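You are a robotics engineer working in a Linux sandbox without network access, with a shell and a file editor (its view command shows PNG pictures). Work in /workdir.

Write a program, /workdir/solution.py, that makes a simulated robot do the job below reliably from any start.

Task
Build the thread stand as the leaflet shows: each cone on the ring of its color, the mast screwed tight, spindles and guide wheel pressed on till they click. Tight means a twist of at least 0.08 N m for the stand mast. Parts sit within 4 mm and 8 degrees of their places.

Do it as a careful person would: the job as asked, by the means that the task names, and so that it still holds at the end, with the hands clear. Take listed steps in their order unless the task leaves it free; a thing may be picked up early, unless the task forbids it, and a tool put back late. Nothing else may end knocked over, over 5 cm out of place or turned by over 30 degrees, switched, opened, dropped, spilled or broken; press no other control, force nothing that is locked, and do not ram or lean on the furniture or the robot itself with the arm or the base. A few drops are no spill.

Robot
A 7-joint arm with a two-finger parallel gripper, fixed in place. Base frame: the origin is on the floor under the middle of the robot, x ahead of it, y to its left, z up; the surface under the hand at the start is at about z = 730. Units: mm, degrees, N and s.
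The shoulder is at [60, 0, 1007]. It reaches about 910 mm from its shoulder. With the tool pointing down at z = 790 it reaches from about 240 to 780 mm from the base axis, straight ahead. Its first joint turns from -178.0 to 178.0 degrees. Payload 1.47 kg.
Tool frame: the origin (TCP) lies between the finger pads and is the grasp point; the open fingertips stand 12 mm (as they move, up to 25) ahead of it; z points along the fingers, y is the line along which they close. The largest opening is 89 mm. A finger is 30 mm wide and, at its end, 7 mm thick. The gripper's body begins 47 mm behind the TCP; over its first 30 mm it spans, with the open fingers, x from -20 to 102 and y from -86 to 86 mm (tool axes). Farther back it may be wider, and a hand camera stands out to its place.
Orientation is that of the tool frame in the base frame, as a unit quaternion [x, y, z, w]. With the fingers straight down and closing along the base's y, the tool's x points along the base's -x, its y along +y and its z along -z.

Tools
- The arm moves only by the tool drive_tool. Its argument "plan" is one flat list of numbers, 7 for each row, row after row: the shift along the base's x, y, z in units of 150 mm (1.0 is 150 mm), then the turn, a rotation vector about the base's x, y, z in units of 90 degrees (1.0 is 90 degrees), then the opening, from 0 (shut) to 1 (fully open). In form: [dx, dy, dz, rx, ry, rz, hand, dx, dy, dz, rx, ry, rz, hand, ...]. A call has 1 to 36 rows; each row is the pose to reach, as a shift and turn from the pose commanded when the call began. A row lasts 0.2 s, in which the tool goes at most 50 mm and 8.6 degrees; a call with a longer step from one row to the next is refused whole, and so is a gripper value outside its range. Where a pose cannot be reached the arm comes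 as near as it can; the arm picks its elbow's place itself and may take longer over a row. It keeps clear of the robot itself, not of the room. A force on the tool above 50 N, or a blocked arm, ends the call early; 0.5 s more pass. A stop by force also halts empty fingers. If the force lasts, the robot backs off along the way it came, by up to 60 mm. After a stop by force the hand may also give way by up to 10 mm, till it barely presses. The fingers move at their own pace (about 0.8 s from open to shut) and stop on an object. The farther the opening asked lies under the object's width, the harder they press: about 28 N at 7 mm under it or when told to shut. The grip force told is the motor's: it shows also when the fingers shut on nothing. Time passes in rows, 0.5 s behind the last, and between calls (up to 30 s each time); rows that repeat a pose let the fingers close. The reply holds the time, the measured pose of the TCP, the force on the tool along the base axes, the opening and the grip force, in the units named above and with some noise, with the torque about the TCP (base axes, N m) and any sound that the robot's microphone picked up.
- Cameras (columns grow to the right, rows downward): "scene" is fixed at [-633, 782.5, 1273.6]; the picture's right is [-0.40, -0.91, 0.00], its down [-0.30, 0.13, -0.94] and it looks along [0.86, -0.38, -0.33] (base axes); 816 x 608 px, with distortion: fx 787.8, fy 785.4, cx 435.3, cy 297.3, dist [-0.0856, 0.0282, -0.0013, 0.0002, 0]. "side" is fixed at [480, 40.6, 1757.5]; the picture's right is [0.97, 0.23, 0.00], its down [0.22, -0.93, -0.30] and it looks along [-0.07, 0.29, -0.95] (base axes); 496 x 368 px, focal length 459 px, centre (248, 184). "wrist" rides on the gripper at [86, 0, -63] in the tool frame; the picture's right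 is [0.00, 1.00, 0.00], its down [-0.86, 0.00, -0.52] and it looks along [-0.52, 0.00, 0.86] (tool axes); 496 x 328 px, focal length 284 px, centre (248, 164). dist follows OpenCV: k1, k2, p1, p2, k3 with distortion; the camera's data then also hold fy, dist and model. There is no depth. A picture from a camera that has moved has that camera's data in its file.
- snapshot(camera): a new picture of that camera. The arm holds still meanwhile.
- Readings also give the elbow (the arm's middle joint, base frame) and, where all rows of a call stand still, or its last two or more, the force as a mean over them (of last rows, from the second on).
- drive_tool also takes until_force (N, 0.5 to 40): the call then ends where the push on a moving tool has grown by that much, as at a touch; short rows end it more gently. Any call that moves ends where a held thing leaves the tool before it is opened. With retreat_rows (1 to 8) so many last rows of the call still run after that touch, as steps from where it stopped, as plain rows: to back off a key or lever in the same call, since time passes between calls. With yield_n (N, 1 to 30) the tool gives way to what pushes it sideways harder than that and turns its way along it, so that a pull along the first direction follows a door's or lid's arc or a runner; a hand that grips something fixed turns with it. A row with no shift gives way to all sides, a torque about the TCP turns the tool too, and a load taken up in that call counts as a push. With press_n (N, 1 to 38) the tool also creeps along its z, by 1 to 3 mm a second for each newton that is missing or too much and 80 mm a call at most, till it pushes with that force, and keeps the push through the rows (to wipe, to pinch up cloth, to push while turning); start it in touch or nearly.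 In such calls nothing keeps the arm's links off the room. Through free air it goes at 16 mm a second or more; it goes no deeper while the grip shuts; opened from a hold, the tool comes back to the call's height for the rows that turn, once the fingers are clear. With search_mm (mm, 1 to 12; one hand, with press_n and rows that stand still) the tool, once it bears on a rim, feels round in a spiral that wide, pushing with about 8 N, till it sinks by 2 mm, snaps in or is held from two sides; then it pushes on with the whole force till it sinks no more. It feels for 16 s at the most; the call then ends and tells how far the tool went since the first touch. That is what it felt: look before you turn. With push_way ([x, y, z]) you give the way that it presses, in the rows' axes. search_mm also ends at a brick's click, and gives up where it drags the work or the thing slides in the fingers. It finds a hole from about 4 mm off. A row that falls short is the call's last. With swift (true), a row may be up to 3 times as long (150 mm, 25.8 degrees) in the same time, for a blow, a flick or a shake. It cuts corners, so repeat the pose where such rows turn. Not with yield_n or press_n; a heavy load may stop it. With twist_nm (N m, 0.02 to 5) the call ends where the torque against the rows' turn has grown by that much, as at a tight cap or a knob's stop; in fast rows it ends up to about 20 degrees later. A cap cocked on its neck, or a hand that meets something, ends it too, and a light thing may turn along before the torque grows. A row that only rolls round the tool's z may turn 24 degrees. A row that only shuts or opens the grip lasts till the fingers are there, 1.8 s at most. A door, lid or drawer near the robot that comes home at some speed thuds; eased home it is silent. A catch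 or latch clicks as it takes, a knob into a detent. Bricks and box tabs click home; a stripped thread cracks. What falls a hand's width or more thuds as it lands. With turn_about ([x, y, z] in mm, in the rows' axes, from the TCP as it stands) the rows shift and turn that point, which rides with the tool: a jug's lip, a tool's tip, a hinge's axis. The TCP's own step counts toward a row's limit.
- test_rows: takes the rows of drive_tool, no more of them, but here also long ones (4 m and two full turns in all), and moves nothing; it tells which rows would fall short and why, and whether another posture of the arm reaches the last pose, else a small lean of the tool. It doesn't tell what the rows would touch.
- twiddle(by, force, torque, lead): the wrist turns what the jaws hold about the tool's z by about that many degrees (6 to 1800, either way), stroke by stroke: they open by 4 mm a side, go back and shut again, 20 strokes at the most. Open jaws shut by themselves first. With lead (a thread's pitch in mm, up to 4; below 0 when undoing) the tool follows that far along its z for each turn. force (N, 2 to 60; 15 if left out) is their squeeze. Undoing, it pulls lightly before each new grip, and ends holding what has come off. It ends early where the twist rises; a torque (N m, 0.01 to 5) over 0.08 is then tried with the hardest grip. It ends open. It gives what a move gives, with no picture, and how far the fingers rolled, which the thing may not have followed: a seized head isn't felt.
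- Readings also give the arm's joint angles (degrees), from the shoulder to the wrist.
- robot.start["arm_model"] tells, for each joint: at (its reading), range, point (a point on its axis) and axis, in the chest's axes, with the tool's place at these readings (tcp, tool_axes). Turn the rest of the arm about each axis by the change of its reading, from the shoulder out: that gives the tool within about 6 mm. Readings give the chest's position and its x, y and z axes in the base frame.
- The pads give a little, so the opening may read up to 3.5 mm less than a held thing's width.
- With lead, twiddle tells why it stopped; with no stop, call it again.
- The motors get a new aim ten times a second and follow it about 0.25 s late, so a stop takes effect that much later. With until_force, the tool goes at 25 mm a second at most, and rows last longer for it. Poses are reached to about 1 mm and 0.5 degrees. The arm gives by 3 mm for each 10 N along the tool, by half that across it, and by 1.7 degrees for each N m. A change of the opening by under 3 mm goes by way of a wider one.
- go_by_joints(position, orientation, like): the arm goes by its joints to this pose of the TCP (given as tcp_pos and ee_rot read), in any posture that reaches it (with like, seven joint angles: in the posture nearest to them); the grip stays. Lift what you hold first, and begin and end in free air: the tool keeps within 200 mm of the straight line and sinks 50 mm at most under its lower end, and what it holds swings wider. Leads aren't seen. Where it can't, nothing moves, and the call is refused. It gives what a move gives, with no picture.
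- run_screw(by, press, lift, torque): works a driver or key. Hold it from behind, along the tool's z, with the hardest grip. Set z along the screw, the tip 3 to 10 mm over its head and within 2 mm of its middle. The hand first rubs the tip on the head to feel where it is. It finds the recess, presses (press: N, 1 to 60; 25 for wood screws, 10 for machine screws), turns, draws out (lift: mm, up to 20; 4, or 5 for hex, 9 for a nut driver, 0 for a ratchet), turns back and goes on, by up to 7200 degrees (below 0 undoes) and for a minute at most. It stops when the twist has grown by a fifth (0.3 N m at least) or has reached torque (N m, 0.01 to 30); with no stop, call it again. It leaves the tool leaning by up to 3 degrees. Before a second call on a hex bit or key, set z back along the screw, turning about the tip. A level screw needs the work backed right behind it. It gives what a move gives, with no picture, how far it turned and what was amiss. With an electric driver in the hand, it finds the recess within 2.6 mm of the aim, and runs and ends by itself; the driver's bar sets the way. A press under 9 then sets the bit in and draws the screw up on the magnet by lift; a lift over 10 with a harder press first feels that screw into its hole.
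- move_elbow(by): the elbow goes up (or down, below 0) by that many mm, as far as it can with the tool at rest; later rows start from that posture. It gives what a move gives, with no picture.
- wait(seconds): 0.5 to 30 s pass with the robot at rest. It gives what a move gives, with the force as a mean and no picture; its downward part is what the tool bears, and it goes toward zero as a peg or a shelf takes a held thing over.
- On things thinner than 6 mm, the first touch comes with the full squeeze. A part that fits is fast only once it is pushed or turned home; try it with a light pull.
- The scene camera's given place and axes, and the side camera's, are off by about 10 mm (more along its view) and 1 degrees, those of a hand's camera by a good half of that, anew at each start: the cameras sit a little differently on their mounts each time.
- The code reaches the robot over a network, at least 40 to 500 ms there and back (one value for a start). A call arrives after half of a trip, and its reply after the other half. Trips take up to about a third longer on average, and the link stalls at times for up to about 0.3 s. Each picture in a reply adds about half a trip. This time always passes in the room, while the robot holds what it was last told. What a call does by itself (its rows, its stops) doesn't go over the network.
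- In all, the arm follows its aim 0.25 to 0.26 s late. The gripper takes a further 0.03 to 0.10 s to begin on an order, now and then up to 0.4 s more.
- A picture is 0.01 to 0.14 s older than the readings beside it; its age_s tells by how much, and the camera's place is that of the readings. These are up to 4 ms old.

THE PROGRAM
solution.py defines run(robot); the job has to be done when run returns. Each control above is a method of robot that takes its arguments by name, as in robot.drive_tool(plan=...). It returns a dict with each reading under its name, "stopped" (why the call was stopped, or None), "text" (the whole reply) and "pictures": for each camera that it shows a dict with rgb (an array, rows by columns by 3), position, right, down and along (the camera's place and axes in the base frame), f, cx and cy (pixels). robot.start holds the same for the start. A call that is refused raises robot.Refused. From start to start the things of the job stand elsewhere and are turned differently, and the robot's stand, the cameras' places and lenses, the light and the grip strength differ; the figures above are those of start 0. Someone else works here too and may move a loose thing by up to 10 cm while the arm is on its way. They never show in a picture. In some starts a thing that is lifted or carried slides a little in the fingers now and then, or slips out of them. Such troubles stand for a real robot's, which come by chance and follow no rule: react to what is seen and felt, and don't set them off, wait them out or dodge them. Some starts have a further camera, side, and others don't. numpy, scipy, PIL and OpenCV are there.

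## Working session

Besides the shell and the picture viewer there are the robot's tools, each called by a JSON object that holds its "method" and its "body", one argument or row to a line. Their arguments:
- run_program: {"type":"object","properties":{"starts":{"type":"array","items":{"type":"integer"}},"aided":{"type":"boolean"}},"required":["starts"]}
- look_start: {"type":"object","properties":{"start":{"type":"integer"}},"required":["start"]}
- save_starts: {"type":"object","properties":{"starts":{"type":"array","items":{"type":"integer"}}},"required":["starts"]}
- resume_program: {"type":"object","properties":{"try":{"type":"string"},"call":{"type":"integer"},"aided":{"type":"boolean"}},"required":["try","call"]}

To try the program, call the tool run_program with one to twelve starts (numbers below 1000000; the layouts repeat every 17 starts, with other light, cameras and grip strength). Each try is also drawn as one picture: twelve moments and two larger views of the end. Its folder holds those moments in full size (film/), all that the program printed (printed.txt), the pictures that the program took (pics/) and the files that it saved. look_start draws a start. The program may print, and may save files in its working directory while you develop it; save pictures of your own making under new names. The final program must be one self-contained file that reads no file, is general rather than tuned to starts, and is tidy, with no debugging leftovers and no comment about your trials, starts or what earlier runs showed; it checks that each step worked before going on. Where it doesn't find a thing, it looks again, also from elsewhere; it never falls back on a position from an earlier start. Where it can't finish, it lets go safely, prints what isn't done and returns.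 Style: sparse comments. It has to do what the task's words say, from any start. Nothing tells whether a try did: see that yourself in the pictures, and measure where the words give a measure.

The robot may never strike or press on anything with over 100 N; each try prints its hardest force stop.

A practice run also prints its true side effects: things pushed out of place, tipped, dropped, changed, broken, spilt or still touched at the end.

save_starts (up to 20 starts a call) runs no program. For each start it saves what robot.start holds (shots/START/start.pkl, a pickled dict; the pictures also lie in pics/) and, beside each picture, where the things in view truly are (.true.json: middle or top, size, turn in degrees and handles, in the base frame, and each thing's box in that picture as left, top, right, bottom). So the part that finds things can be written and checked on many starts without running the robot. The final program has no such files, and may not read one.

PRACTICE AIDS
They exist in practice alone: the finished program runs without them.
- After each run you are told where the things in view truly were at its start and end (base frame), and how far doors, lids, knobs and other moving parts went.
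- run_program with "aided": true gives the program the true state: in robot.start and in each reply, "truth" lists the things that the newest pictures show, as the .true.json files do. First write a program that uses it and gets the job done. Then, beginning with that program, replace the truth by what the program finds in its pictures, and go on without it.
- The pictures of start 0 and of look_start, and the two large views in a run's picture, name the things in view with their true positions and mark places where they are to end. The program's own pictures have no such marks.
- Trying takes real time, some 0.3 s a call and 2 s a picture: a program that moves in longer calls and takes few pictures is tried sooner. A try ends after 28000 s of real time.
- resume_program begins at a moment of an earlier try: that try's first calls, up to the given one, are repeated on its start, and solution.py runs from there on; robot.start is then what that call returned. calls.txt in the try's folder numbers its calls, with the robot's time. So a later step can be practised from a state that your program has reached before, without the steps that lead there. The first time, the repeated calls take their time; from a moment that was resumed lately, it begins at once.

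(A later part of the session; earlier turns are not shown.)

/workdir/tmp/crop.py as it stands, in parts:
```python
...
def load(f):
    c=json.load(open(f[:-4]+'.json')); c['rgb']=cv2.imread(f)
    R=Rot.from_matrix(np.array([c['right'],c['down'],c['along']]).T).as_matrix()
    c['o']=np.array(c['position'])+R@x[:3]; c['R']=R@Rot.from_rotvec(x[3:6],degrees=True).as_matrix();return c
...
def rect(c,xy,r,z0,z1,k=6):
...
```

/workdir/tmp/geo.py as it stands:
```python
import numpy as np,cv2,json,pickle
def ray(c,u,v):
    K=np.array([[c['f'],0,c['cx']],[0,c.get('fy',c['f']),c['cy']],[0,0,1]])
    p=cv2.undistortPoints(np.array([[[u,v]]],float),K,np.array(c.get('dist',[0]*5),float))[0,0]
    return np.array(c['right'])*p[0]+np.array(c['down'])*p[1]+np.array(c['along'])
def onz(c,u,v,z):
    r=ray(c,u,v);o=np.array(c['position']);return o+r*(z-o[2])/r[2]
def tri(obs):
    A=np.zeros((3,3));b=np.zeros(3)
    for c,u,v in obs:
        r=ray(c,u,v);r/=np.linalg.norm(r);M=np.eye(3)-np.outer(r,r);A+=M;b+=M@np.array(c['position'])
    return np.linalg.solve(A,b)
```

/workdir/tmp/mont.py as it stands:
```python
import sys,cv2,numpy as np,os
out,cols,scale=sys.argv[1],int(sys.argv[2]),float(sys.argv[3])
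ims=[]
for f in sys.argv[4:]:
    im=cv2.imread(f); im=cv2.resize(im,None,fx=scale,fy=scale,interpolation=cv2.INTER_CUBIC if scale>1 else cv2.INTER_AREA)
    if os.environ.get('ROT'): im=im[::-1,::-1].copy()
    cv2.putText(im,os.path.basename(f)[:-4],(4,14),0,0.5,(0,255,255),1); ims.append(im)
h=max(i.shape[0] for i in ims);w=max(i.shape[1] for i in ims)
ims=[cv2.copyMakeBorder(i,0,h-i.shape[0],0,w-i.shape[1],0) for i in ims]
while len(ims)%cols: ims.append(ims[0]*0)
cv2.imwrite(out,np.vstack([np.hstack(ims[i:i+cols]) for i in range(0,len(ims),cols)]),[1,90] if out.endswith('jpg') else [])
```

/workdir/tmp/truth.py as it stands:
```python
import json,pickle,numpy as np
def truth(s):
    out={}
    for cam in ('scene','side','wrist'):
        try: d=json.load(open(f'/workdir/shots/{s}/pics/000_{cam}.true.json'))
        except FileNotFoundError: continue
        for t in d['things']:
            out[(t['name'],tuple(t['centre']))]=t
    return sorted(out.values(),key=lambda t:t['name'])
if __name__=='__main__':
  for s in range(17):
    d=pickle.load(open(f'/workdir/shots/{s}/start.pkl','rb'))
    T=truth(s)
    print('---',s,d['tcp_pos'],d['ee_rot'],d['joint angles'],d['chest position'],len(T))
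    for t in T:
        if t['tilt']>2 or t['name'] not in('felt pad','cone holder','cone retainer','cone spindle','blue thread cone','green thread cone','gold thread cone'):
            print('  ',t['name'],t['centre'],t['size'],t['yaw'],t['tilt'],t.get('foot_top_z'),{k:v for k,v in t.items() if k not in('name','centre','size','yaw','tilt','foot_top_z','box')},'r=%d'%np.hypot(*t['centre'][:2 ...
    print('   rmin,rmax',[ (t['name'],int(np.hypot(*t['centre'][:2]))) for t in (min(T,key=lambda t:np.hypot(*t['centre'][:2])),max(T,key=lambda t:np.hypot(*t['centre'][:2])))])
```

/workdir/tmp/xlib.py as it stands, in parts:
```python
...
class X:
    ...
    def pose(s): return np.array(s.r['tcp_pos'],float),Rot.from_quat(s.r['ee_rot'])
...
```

View /workdir/tmp/m.jpg

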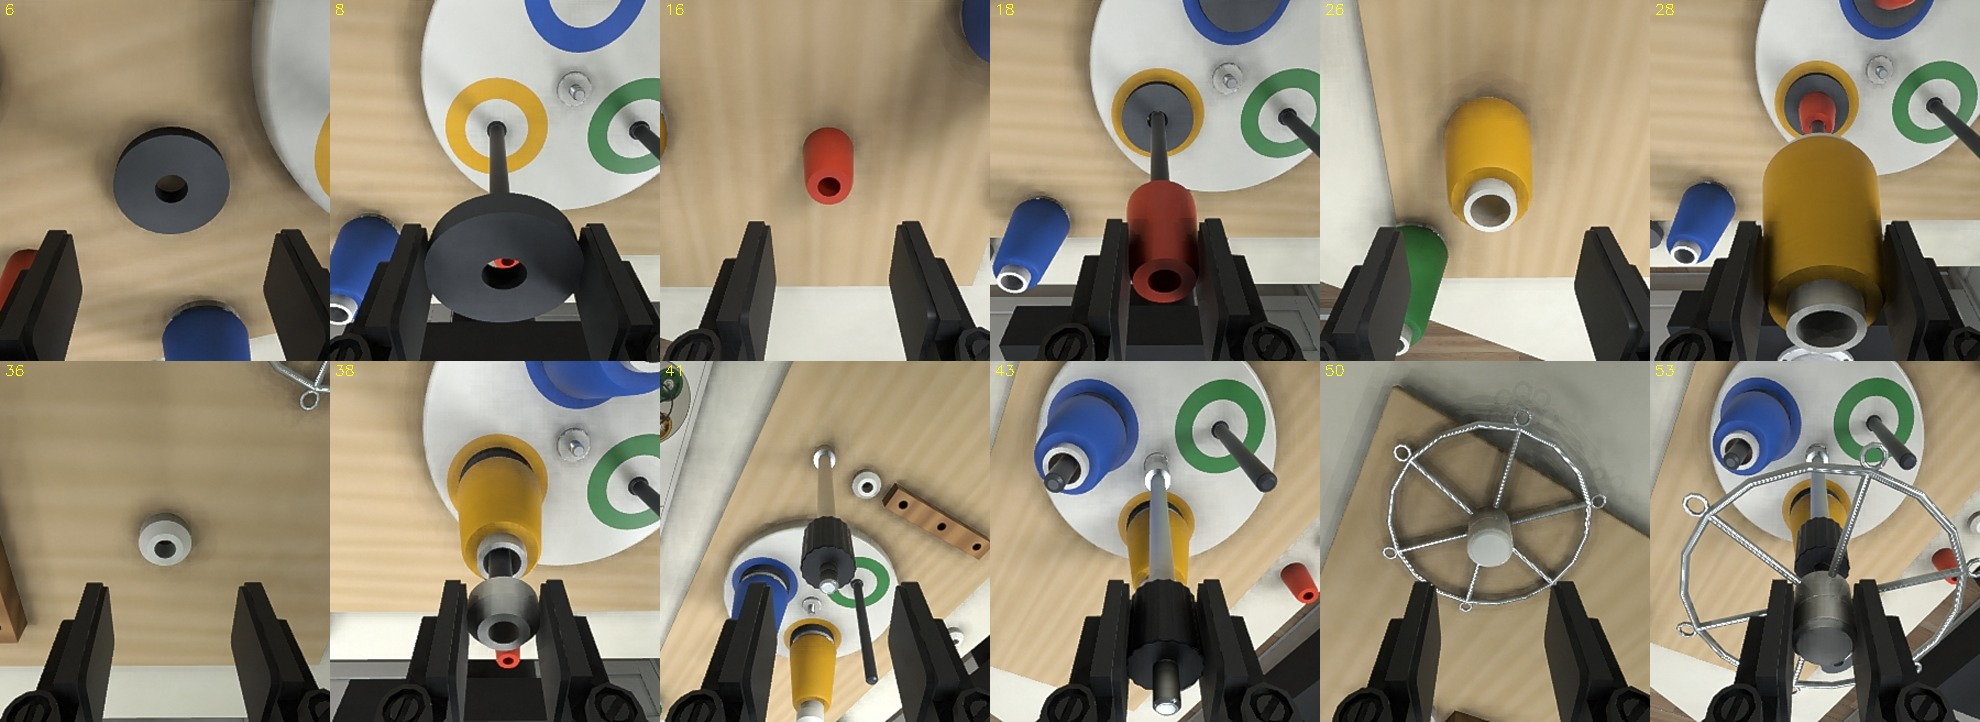

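```bash
cd /workdir
python3 - <<'E'
import sys;sys.path.insert(0,'tmp')
import pickle,numpy as np
from truth import truth
from scipy.spatial.transform import Rotation as Rot
np.set_printoptions(precision=1,suppress=True,linewidth=160)
d=pickle.load(open('shots/1/start.pkl','rb'));m=d['arm_model']
def fk(q):
    R=np.eye(3);t=np.zeros(3)
    for i in range(7):
        Ri=Rot.from_rotvec(np.array(m['axis'][i])*(q[i]-m['at'][i]),degrees=True).as_matrix();p=np.array(m['point'][i])
        t=t+R@(p-Ri@p);R=R@Ri
    return R@m['tcp']+t+d['chest position'],R@np.array(m['tool_axes']).T
log,sh=pickle.load(open('runs/008_start1/dump.pkl','rb'))
for r in log[::12]:
    p,R=fk(r['joint angles']);print(p-r['tcp_pos'],(Rot.from_matrix(R)*Rot.from_quat(r['ee_rot']).inv()).as_rotvec(degrees=True),np.array(r['joint angles']))
U={}
for s in range(17):
    T=truth(s);ma=[t for t in T if t['name']=='stand mast'][0];a=np.radians(ma['yaw']);u=np.array([np.cos(a),np.sin(a)]);v=np.array([-u[1],u[0]])
    B=np.array(ma['centre'][:2])-150*u-70*v
    print(s,B,'robot uv',np.array([(np.array([60,0])-B)@u,(np.array([60,0])-B)@v]))
    for t in T: U.setdefault(t['name'].split()[-1] if 'thread' not in t['name'] else 'cone',[]).append([(np.array(t['centre'][:2])-B)@u,(np.array(t['centre'][:2])-B)@v])
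for k,v in U.items(): v=np.array(v);print(k,v.min(0),v.max(0))
E
```

```text
[ 0.3 -0.2  0.5] [ 0.   0.  -0.2] [-17.4  -4.  -12.2 139.1  -1.1  44.7  61.2]
[-0.5 -0.1 -0.4] [-0.  0.  0.] [  6.3  17.8   6.1 132.9  -4.4  29.4  35.6]
[-0.2 -0.2 -0.6] [ 0.   0.  -0.2] [ 17.2  26.1   0.9 107.9  -0.1  46.2 107.9]
[ 0.4 -0.3 -0. ] [-0.  -0.  -0.1] [ -2.2   1.1  -4.  119.6   0.2  59.3 154.2]
0 [512.4 371.6] robot uv [ -57.2 -582.7]
1 [525. -50.] robot uv [ -50. -465.]
2 [512.4 441.6] robot uv [  -7.7 -632.2]
3 [477.4 406.6] robot uv [  -7.7 -582.7]
4 [525.  50.] robot uv [  50. -465.]
5 [525.  50.] robot uv [  50. -465.]
6 [336.4 477.6] robot uv [ 142.2 -533.2]
7 [406.4 406.6] robot uv [  42.5 -532.5]
8 [406.4 406.6] robot uv [  42.5 -532.5]
9 [336.4 477.6] robot uv [ 142.2 -533.2]
10 [477.4 406.6] robot uv [  -7.7 -582.7]
11 [512.4 371.6] robot uv [ -57.2 -582.7]
12 [442.4 371.6] robot uv [  -7.7 -533.2]
13 [442.4 371.6] robot uv [  -7.7 -533.2]
14 [336.4 477.6] robot uv [ 142.2 -533.2]
15 [406.4 477.6] robot uv [  92.7 -582.7]
16 [525. -50.] robot uv [ -50. -465.]
cone [-337.9 -248.2] [ 66.  215.7]
holder [-339.3 -212.1] [117.5 172. ]
retainer [ -35.3 -212.1] [393. 138.]
spindle [ 150.  -113.8] [150.7 -16.3]
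pad [-335.1 -212.1] [ 92.7 221.3]
mast [150.  70.] [150.  70.]
```

```bash
cd /workdir; python3 - <<'E'
import sys;sys.path.insert(0,'tmp')
import pickle,numpy as np,cv2,glob
from scipy.spatial.transform import Rotation as Rot
np.set_printoptions(precision=1,suppress=True,linewidth=160)
for s in range(0,17,2):
    d=pickle.load(open(f'shots/{s}/start.pkl','rb'));w=d['pictures']['wrist'];R=Rot.from_quat(d['ee_rot']).inv()
    print(s,R.apply(w['position']-d['tcp_pos']),R.apply(w['along'])*100,w['f'],w['cx'],w['cy'],w.get('dist'),w['rgb'].shape,d['pictures']['scene']['f'])
from crop import *
A=sorted(glob.glob('/workdir/runs/003_start1/pics/*wrist.png'));B=sorted(glob.glob('/workdir/runs/004_start1/pics/*wrist.png'));C=sorted(glob.glob('/workdir/runs/008_start1/pics/*wrist.png'))
g=lambda L,n:load([f for f in L if n in f.split('/')[-1]][0])
c=load(C[29]);c2=load(C[27]);c3=load(C[22]);
ims=[rect(g(B,'073'),[584,172],35,715,850,4),rect(c2,[584,172],35,715,850,4),rect(g(A,'036'),[584,172],35,715,850,4),rect(g(B,'073'),[470,192],25,715,850,4),rect(load(C[17]),[470,192],25,715,850,4),rect(load(C[7]),[500,97],40,690,825,4)]
cv2.imwrite('/workdir/tmp/m.jpg',np.hstack(ims))
E
python3 tmp/mont.py tmp/m2.jpg 2 1.0 shots/8/pics/000_scene.png shots/5/pics/000_scene.png; python3 - <<'E'
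import cv2,numpy as np
a=cv2.imread('/workdir/shots/8/pics/000_scene.png')[315:390,150:240];b=cv2.imread('/workdir/shots/5/pics/000_scene.png')[350:455,530:700];c=cv2.imread('/workdir/shots/13/pics/000_scene.png')[460:560,310:430]
ims=[cv2.resize(i,None,fx=420/i.shape[0],fy=420/i.shape[0],interpolation=cv2.INTER_CUBIC)[:420] for i in (a,b,c)]
m=cv2.imread('/workdir/tmp/m.jpg');r=np.hstack(ims);W=max(m.shape[1],r.shape[1])
cv2.imwrite('/workdir/tmp/m.jpg',np.vstack([cv2.copyMakeBorder(i,0,0,0,W-i.shape[1],0) for i in (m,r)]))
E
```

```text
0 [ 85.7  -0.6 -63.1] [-51.6   0.   85.7] 284.5 248.0 164.0 None (328, 496, 3) 787.8
2 [ 85.6  -0.5 -62.9] [-51.8  -0.1  85.5] 284.5 248.0 164.0 None (328, 496, 3) 787.8
4 [ 87.   -0.8 -62.9] [-51.7   0.1  85.6] 284.5 248.0 164.0 None (328, 496, 3) 766.5
6 [ 85.2  -0.3 -62.8] [-51.8  -0.   85.5] 284.5 248.0 164.0 None (328, 496, 3) 694.0
8 [ 86.1  -1.2 -62.9] [-51.6  -0.3  85.6] 284.5 248.0 164.0 None (328, 496, 3) 669.3
10 [ 86.3  -0.3 -63. ] [-51.6  -0.1  85.7] 284.5 248.0 164.0 None (328, 496, 3) 678.5
12 [ 86.8   0.7 -62.7] [-51.7  -0.1  85.6] 284.5 248.0 164.0 None (328, 496, 3) 787.8
14 [ 86.7   0.7 -62.9] [-51.6   0.1  85.6] 284.5 248.0 164.0 None (328, 496, 3) 657.2
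16 [ 87.1   0.1 -62.8] [-51.7   0.1  85.6] 284.5 248.0 164.0 None (328, 496, 3) 718.6
```

View /workdir/tmp/m.jpg

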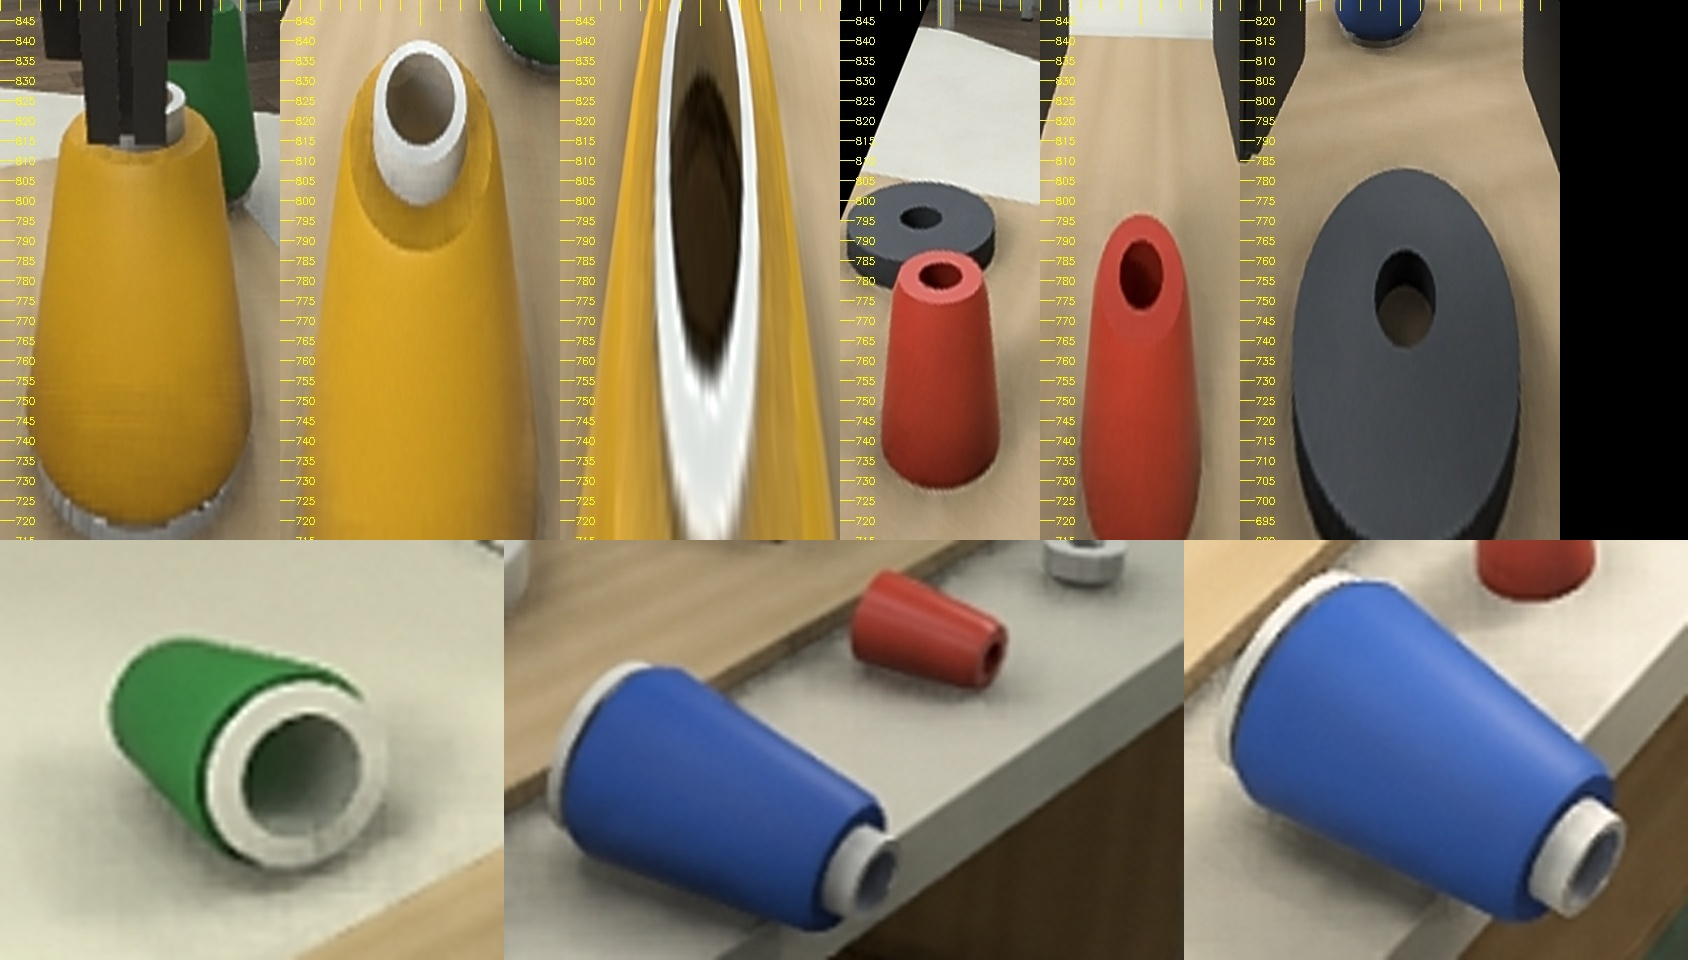

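```bash
cd /workdir; python3 - <<'E'
import pickle,numpy as np
from scipy.spatial.transform import Rotation as Rot
np.set_printoptions(precision=2,suppress=True,linewidth=160)
log,sh=pickle.load(open('runs/008_start1/dump.pkl','rb'))
for cam,w,d,_ in sh[:55:5]:
    R=Rot.from_quat(d['ee_rot']).inv()
    print(R.apply(w['position']-d['tcp_pos']),R.apply(w['along'])*100,R.apply(w['right'])*100,d['tcp_pos'],d['joint angles'][6])
d=pickle.load(open(f'shots/1/start.pkl','rb'));w=d['pictures']['wrist'];R=Rot.from_quat(d['ee_rot']).inv()
print(R.apply(w['position']-d['tcp_pos']),R.apply(w['along'])*100)
E
```

```text
[ 85.22   0.94 -63.14] [-51.51  -0.25  85.71] [ -0.19 100.     0.18] [412.3, -200.7, 920.4] 62.0
[ 85.6    0.62 -62.8 ] [-51.75  -0.05  85.57] [ -0.03 100.     0.03] [508.0, -200.8, 867.2] 64.4
[ 85.88  -0.65 -62.59] [-51.73  -0.06  85.58] [ -0.04 100.     0.04] [493.8, 0.3, 996.3] 0.3
[ 85.57  -1.05 -62.57] [-51.61   0.02  85.65] [  0.01 100.    -0.03] [581.5, -52.1, 1002.7] -5.6
[ 85.87  -0.87 -62.57] [-51.6   -0.01  85.66] [  0.08 100.     0.06] [495.1, 1.2, 999.4] 0.7
[ 85.55  -0.87 -62.96] [-51.67   0.12  85.61] [  0.06 100.    -0.11] [584.1, -51.4, 1000.8] -5.7
[ 85.6  -0.8 -62.6] [-51.67  -0.06  85.62] [ -0.04 100.     0.04] [496.7, -0.3, 1000.1] 0.6
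[ 85.58  -0.99 -62.77] [-51.59  -0.04  85.66] [ -0.03 100.     0.03] [581.4, -46.6, 1002.3] -5.7
[ 85.8   -0.62 -62.8 ] [-51.63   0.02  85.64] [  0.03 100.     0.01] [495.2, 0.5, 996.5] 0.0
[ 85.28   0.1  -62.81] [-51.73  -0.12  85.58] [  0.08 100.     0.19] [525.0, -49.6, 947.6] 53.9
[ 85.27   0.08 -62.99] [-51.55  -0.13  85.68] [ -0.03 100.     0.13] [582.8, -370.5, 827.7] 18.7
[ 86.5   1.1 -63. ] [-51.81  -0.03  85.53]
```

```bash
cd /workdir; cat > tmp/cal1.py <<'E'
import sys;sys.path.insert(0,'/workdir/tmp')
import pickle,numpy as np
from scipy.spatial.transform import Rotation as Rot
from scipy.optimize import least_squares
from scipy.ndimage import map_coordinates, gaussian_filter1d as g1
np.set_printoptions(precision=2,suppress=True,linewidth=160)
V=[]
for run,idx in (('004',(0,10,11)),('006',(0,1,2,3,5,6,8,9,11,12,17)),('008',(0,2,4,8,10,13,15))):
    log,sh=pickle.load(open(f'/workdir/runs/{run}_start1/dump.pkl','rb'));sh=[s for s in sh if s[0]=='wrist']
    for i in idx:
        c=dict(sh[i][1]);c['tcp']=np.array(sh[i][2]['tcp_pos']);c['R']=Rot.from_matrix(np.array([c['right'],c['down'],c['along']]).T).as_matrix();c['rgb']=c['rgb'].astype(np.float32)
        c['Rt']=Rot.from_quat(sh[i][2]['ee_rot']).as_matrix();V.append(c)
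M=np.mean([c['Rt'].T@c['R'] for c in V],0);M=Rot.from_matrix(M).as_matrix();print(M)
a=np.linspace(0,2*np.pi,60,endpoint=False)
def pts(x):
    P=[];T=[]
    for k in range(3):
        an=np.radians(x[9]+120*k); cc=x[6:9]+x[10]*np.array([np.cos(an),np.sin(an),0])
        for r in x[11:13]:
            P.append(cc+r*np.c_[np.cos(a),np.sin(a),0*a]);T.append(np.c_[np.cos(a),np.sin(a),0*a])
    return np.vstack(P),np.vstack(T)
for mode in ('cam','tcp','mid'):
  def proj(c,x,P):
    o2=c['tcp']+c['R']@M.T@[86,0,-63]
    o={'cam':c['position'],'tcp':o2,'mid':(o2+c['position'])/2}[mode]+c['R']@x[:3];R=c['R']@Rot.from_rotvec(x[3:6],degrees=True).as_matrix()
    q=(P-o)@R; return q[:,:2]/q[:,2:]*c['f']+[c['cx']-.5,c['cy']-.5]
  x=np.load('/workdir/tmp/x003.npy')[:13]
  for it,rg in enumerate((4,3,3)):
    obs=[];P,N=pts(x);sg=np.tile(np.repeat([1,-1],60),3)
    for c in V:
        g=c['rgb'];sat=g.max(2)-g.min(2)
        p=proj(c,x,P);T=np.c_[-N[:,1],N[:,0],N[:,2]];t=proj(c,x,P+T*.1)-p;n=np.c_[t[:,1],-t[:,0]];n/=np.linalg.norm(n,axis=1)[:,None]
        n*=np.sign(((proj(c,x,P+N*.1)-p)*n).sum(1))[:,None]
        s=np.arange(-rg,rg+.01,.25);q=p[:,None]+n[:,None]*s[None,:,None]
        pr=map_coordinates(sat,[q[...,1],q[...,0]],order=1,cval=np.nan)
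        d=g1(pr,3,axis=1,order=1)*sg[:,None]
        ok=np.isfinite(d).all(1);d[~ok]=0;i=d.argmax(1);ok&=(d.max(1)>4)&(i>0)&(i<len(s)-1)
        i=np.clip(i,1,len(s)-2);r_=np.arange(len(i));A,B,C=d[r_,i-1],d[r_,i],d[r_,i+1];off=s[i]+.25*.5*(A-C)/(A-2*B+C-1e-9)
        obs.append((ok,p+n*off[:,None],n))
    def res(z):
        P,_=pts(z)
        return np.concatenate([((proj(c,z,P)-e)*n).sum(1)[ok] for c,(ok,e,n) in zip(V,obs)]+[z[:3]/20,z[3:6]/2])
    so=least_squares(res,x,loss='soft_l1',f_scale=.4);x=so.x
  print(mode,x,np.median(abs(so.fun)))
  P,_=pts(x)
  print(np.array([np.linalg.lstsq(n[ok],((proj(c,x,P)-e)*n).sum(1)[ok],rcond=None)[0] for c,(ok,e,n) in zip(V,obs) if ok.sum()>60]).T)
print(np.array([c['position']-(c['tcp']+c['R']@M.T@[86,0,-63]) for c in V]).T)
print(np.array([c['tcp'] for c in V]).T.round().astype(int))
E
python3 tmp/cal1.py
```

```text
[[-0.   -0.86 -0.52]
 [ 1.   -0.   -0.  ]
 [ 0.   -0.52  0.86]]
cam [ -4.11   3.25   3.12   0.24   0.53   0.14 524.78 -49.23 760.81  -0.05  58.04  22.21  35.7 ] 0.14964683121479783
[[-0.11  0.06 -0.14 -0.17  0.01 -0.01 -0.11 -0.07  0.29  0.3   0.03  0.05  0.16 -0.3   0.06 -0.04  0.32 -0.21  0.21 -0.13]
 [-0.08  0.01  0.03  0.18 -0.12  0.08 -0.02  0.12 -0.21  0.07 -0.05 -0.03  0.1   0.12  0.06 -0.15 -0.1   0.15  0.04  0.13]]
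tcp [ -4.28   3.04   3.01   0.22   0.57   0.14 525.17 -49.96 760.85  -0.06  58.04  22.22  35.69] 0.14584307092952933
[[-0.4   0.03  0.01 -0.   -0.11 -0.1  -0.13 -0.05  0.28  0.2   0.07  0.25  0.05 -0.04 -0.09  0.02  0.16 -0.2   0.15 -0.31]
 [-0.3   0.15  0.14 -0.02 -0.05  0.15 -0.02  0.24  0.03 -0.21 -0.21 -0.05 -0.01  0.23  0.14  0.02 -0.07  0.05 -0.09  0.06]]
mid [ -4.2    3.15   3.05   0.23   0.55   0.14 524.98 -49.6  760.84  -0.06  58.04  22.22  35.69] 0.13921555079638875
[[-0.25  0.05 -0.07 -0.08 -0.05 -0.05 -0.12 -0.06  0.28  0.25  0.05  0.15  0.11 -0.16 -0.01 -0.01  0.24 -0.21  0.18 -0.25]
 [-0.19  0.09  0.08  0.08 -0.09  0.11 -0.02  0.19 -0.09 -0.07 -0.13 -0.04  0.03  0.18  0.1  -0.07 -0.08  0.1  -0.03  0.14]]
[[-0.18 -0.36 -0.52 -0.46 -0.17 -0.46 -0.26 -0.46 -0.35 -0.38 -0.23 -0.57 -0.54 -0.3  -0.7  -0.28 -0.47 -0.18 -0.18 -0.21 -0.39]
 [ 0.37  1.12  1.07  0.6   0.65  0.91  0.74  0.56  0.65  0.82  0.56  0.29  0.58  0.46  0.67  0.56  0.59  0.89  0.67  0.82  0.99]
 [-0.04 -0.06  0.17  0.1  -0.42  0.11 -0.11  0.01 -0.09 -0.07 -0.45 -0.01 -0.12 -0.09 -0.    0.09  0.22  0.14 -0.33 -0.34 -0.47]]
[[ 524  463  525  524  515  520  410  412  496  495  459  462  583  508  412  458  507  497  494  583  582]
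 [ -51 -172  -52  -38  -48  -62 -200 -198    1    0 -200 -198  -50 -200 -201 -201 -200    0    0  -50  -52]
 [ 814  842  828  867  871  871  921 1028  888 1000  918 1032  888 1030  920  916  914  906  996  906 1003]]
```

```bash
mkdir -p /workdir/src; cd /workdir/src; cat > a_geometry.py <<'E'
"""Builds the thread stand: spindles, pads, holders, cones, retainers, mast, guide wheel.

The hand camera is calibrated on the base's rings. Parts are found by fitting their outlines to
several pictures, gripped where the hand is clear of everything else, stood upright if need be,
measured again in the hand, and checked on the stand before the next one is fetched.
Units are mm, degrees and N, in the robot's base frame.
"""
import itertools

import cv2
import numpy as np
from scipy.optimize import least_squares
from scipy.spatial.transform import Rotation

X, Y, Z = np.eye(3)


def unit(v):
    return v / np.maximum(np.linalg.norm(v, axis=-1, keepdims=True), 1e-9)


def norm(v):
    return float(np.linalg.norm(v))


def turn(vector):
    return Rotation.from_rotvec(vector, degrees=True).as_matrix()


def turn_between(first, second):
    return Rotation.from_matrix(second @ first.T).as_rotvec(degrees=True)


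def angle(a, b):
    return float(np.degrees(np.arccos(np.clip(unit(a) @ unit(b), -1, 1))))


def heading(degrees):
    a = np.radians(degrees)
    return np.stack([np.cos(a), np.sin(a), np.zeros_like(a)], axis=-1)


def frame(z, x=X):
    """Axes with the given z, and with x as near to the given x as can be."""
    z = unit(np.asarray(z, float))
    if norm(np.cross(z, x)) < 1e-6:
        x = Y if abs(z[1]) < 0.9 else Z
    x = unit(x - (x @ z) * z)
    return np.column_stack([x, np.cross(z, x), z])


def circle(z, radius, count, phase=0.0):
    """Points on a circle round the z axis, and their tangents."""
    a = phase + np.arange(count) * 360 / count
    return heading(a) * radius + Z * z, heading(a + 90)


def segment(start, end, spacing):
    """Points along a line, and their tangents."""
    start, end = np.asarray(start, float), np.asarray(end, float)
    count = max(1, round(norm(end - start) / spacing))
    share = (np.arange(count)[:, None] + 0.5) / count
    return start + share * (end - start), np.tile(unit(end - start), (count, 1))


class Pose:
    def __init__(self, p=(0, 0, 0), R=None):
        self.p = np.array(p, float)
        self.R = np.eye(3) if R is None else np.array(R, float)

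    def __matmul__(self, other):
        return Pose(self.at(other.p), self.R @ other.R)

    @property
    def axis(self):
        return self.R[:, 2]

    @property
    def tilt(self):
        return angle(self.axis, Z)

    def inverse(self):
        return Pose(-self.p @ self.R, self.R.T)

    def at(self, points):
        return np.asarray(points, float) @ self.R.T + self.p

    def local(self, points):
        return (points - self.p) @ self.R

    def shifted(self, shift):
        return Pose(self.p + shift, self.R)

    def turned(self, vector, about):
        R = turn(vector)
        return Pose(about + R @ (self.p - about), R @ self.R)


class Shape:
    """A solid of revolution, given as (height, radius) corners above the middle of its foot."""

    wires = None

    def __init__(self, name, colour, outer, rims, bore=None, painted=None, grip=None):
        self.name, self.colour, self.rims, self.grip = name, colour, rims, grip
        self.outer = np.array(outer, float)
        self.outer[:, 0] += np.arange(len(outer)) * 1e-4
        self.bore = np.array(bore or [(0, -9), (1, -9)], float)
        self.height, self.radius = self.outer.max(axis=0)
        self.painted = painted or (0, self.height)
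        self.middle = Z * self.height / 2
        self.size = float(np.hypot(self.height / 2, self.radius))
        self.balls = self._fill()
        self._outlines = {}

    def radius_at(self, z):
        return np.interp(z, *self.outer.T)

    def depth(self, points):
        """How far points lie inside the material; below 0 outside."""
        r, z = np.hypot(points[..., 0], points[..., 1]), points[..., 2]
        wall = np.minimum(self.radius_at(z) - r, r - np.interp(z, *self.bore.T))
        return np.minimum(wall, np.minimum(z, self.height - z))

    def distance(self, points):
        """About how far points are from the part, its bore taken as filled."""
        r, z = np.hypot(points[..., 0], points[..., 1]), points[..., 2]
        beyond = np.maximum(-z, z - self.height)
        aside = r - self.radius_at(z)
        return np.where((beyond > 0) & (aside > 0), np.hypot(beyond, aside), np.maximum(beyond, aside))

    def _fill(self):
        """Balls (x, y, z, radius) that stand in for the part where clearance is judged."""
        balls = []
        for z in np.linspace(2, self.height - 2, max(2, round(self.height / 4.5))):
            r = self.radius_at(z)
            if r < 7.5:
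                balls.append([[0, 0, z, r]])
                continue
            end = min(z, self.height - z) < 2.5
            for ring in np.arange(r - 2, 4, -6) if end else [r - 2]:
                points = circle(z, ring, int(ring * 1.2) + 3, phase=z * 40)[0]
                balls.append(np.c_[points, np.full(len(points), 2.0)])
        return np.vstack(balls)

    def outline(self, pose, eye):
        """Edge points seen from the eye, their tangents, and the side that the paint lies on."""
        sight = eye - pose.at(self.middle)
        key = (round(angle(sight, pose.axis) / 3), round(np.log(norm(sight)) * 6))
        if key not in self._outlines:
            slant = np.radians(key[0] * 3)
            eye = self.middle + np.exp(key[1] / 6) * np.array([np.sin(slant), 0, np.cos(slant)])
            self._outlines[key] = self._outline(eye)
        points, tangents, sides = self._outlines[key]
        R = frame(pose.axis, sight)
        return points @ R.T + pose.p, tangents @ R.T, sides

    def _outline(self, eye):
        pieces = [circle(z, r, int(np.clip(r * 2.2, 20, 44))) for z, r in self.rims]
        for (z0, r0), (z1, r1) in zip(self.outer, self.outer[1:]):
            cosine = (r0 + (r1 - r0) / (z1 - z0) * (eye[2] - z0)) / max(eye[0], 1e-6)
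            if z1 - z0 > 3 and abs(cosine) < 1:
                for way in heading(np.degrees(np.arccos(cosine)) * np.array([-1, 1])):
                    pieces.append(segment(way * r0 + Z * z0, way * r1 + Z * z1, max(3, self.height / 30)))
        points, tangents = (np.vstack(part) for part in zip(*pieces))
        rays = unit(eye - points)
        steps = np.arange(0.8, 2 * self.size, 0.8)
        seen = self.depth(points[:, None] + rays[:, None] * steps[:, None]).max(axis=1) < 0.2
        points, tangents, rays = points[seen], tangents[seen], rays[seen]
        across = unit(np.cross(tangents, rays))
        steps = np.arange(2 * self.size, -2 * self.size, -0.8)
        sides = np.zeros(len(points))
        for side in (-1, 1):
            probes = (points + side * across)[:, None] + rays[:, None] * steps[:, None]
            inside = self.depth(probes) > 0
            z = probes[np.arange(len(points)), inside.argmax(axis=1), 2]
            sides += side * (inside.any(axis=1) & (z >= self.painted[0]) & (z <= self.painted[1]))
        return points, tangents, sides


class Wheel(Shape):
    """A hub with six spokes along its x axis and every 60 degrees, a wire rim and eyelets."""

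    RIM, EYELETS, WIRE = 51.0, 56.5, 1.5

    def __init__(self):
        super().__init__("guide wheel", None, [(0, 11), (23.5, 11), (25, 9.5)], [(23.5, 11), (25, 9.5)],
                         grip=(7, 23.5))
        pieces = [circle(self.WIRE, self.RIM, 72, phase=2.5)]
        for way in heading(np.arange(6) * 60):
            pieces.append(segment(way * 17 + Z * self.WIRE, way * 47 + Z * self.WIRE, 3.5))
        self.wires = tuple(np.vstack(part) for part in zip(*pieces))
        points = np.vstack([self.wires[0], circle(self.WIRE, self.EYELETS + 3, 6)[0]])
        self.balls = np.vstack([self.balls, np.c_[points, np.full(len(points), self.WIRE)]])


def cone_shape(colour):
    outer = [(0, 27), (4, 27), (4, 24), (13, 27.6), (71, 19.3), (75, 17), (75, 11.7), (85, 11.5)]
    rims = [(0, 17.5), (0, 27), (5, 24.5), (13, 27.6), (71, 19.3), (75, 11.7), (85, 11.5), (85, 8.5)]
    return Shape(colour + " cone", colour, outer, rims, bore=[(0, 17.5), (85, 8.5)], painted=(4.5, 75.1),
                 grip=(14, 70))


SPINDLE = Shape("spindle", "dark", [(0, 3), (1, 3.6), (13, 3.6), (13, 7), (15, 7), (16, 5), (131, 5), (133, 3.4)],
                [(0, 3), (14, 7), (131, 5)], grip=(45, 131))
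PAD = Shape("felt pad", "dark", [(0, 27), (10, 27)], [(0, 27), (10, 27), (0, 7.5), (10, 7.5)],
            bore=[(0, 7.5), (10, 7.5)], grip=(0, 10))
HOLDER = Shape("cone holder", "red", [(0, 14.8), (40, 11)], [(0, 14.8), (40, 11), (0, 5.5), (40, 5.5)],
               bore=[(0, 5.5), (40, 5.5)], grip=(0, 40))
RETAINER = Shape("retainer", None, [(0, 13.5), (8, 13.5), (14, 9)],
                 [(0, 13.5), (8, 13.5), (14, 9), (0, 5.5), (14, 5.5)], bore=[(0, 5.5), (14, 5.5)], grip=(0, 8))
MAST = Shape("mast", "dark", [(0, 9.5), (14, 9.5), (14, 5.2), (149, 5.2), (149, 12.3), (177, 12.3), (177, 4),
                              (190.5, 4)], [(0, 9.5), (14, 9.5), (149, 12.3), (177, 12.3), (190, 3.8)],
             painted=(149, 177.1), grip=(149, 177))
WHEEL = Wheel()
COLOURS = ("blue", "gold", "green")
CONES = {colour: cone_shape(colour) for colour in COLOURS}

# The base's frame lies in the middle of its top, with x toward the blue ring.
BASE_RADIUS, BASE_HEIGHT, BOARD_HEIGHT = 102.0, 20.0, 11.0
RING_RADII = (22.2, 35.7)
STATIONS = {colour: 58 * heading(120 * i) for i, colour in enumerate(COLOURS)}
E
cd /workdir; python3 - <<'E'
import sys;sys.path.insert(0,'tmp')
from crop import *
A=sorted(glob.glob('/workdir/runs/003_start1/pics/*wrist.png'));B=sorted(glob.glob('/workdir/runs/004_start1/pics/*wrist.png'));C=sorted(glob.glob('/workdir/runs/008_start1/pics/*wrist.png'))
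g=lambda L,n:load([f for f in L if n in f.split('/')[-1]][0])
def top(c,xy,z,r,k):
    a,b=np.meshgrid(np.arange(-r,r,1/k),np.arange(r,-r,-1/k));P=np.stack([a+xy[0],b+xy[1],0*a+z],-1);p=proj(c,P).astype(np.float32)
    im=cv2.remap(c['rgb'],p[...,0],p[...,1],cv2.INTER_CUBIC)
    for rr in (51,60,100): 
        for an in range(0,360,10): cv2.circle(im,(int((r+rr*np.cos(np.radians(an)))*k),int((r+rr*np.sin(np.radians(an)))*k)),1,(0,0,255),-1)
    return im
ims=[top(g(A,'020'),[584.5,-371.9],742.5,70,3.4),top(g(A,'023'),[584.5,-371.9],742.5,70,3.4),top(g(B,'053'),[584.5,-371.9],742.5,70,3.4),top(g(A,'007'),[525.07,-49.4],761.3,119,2)]
cv2.imwrite('tmp/m.jpg',np.hstack([i[:476] for i in ims]))
E
```

```text
(no output)
```

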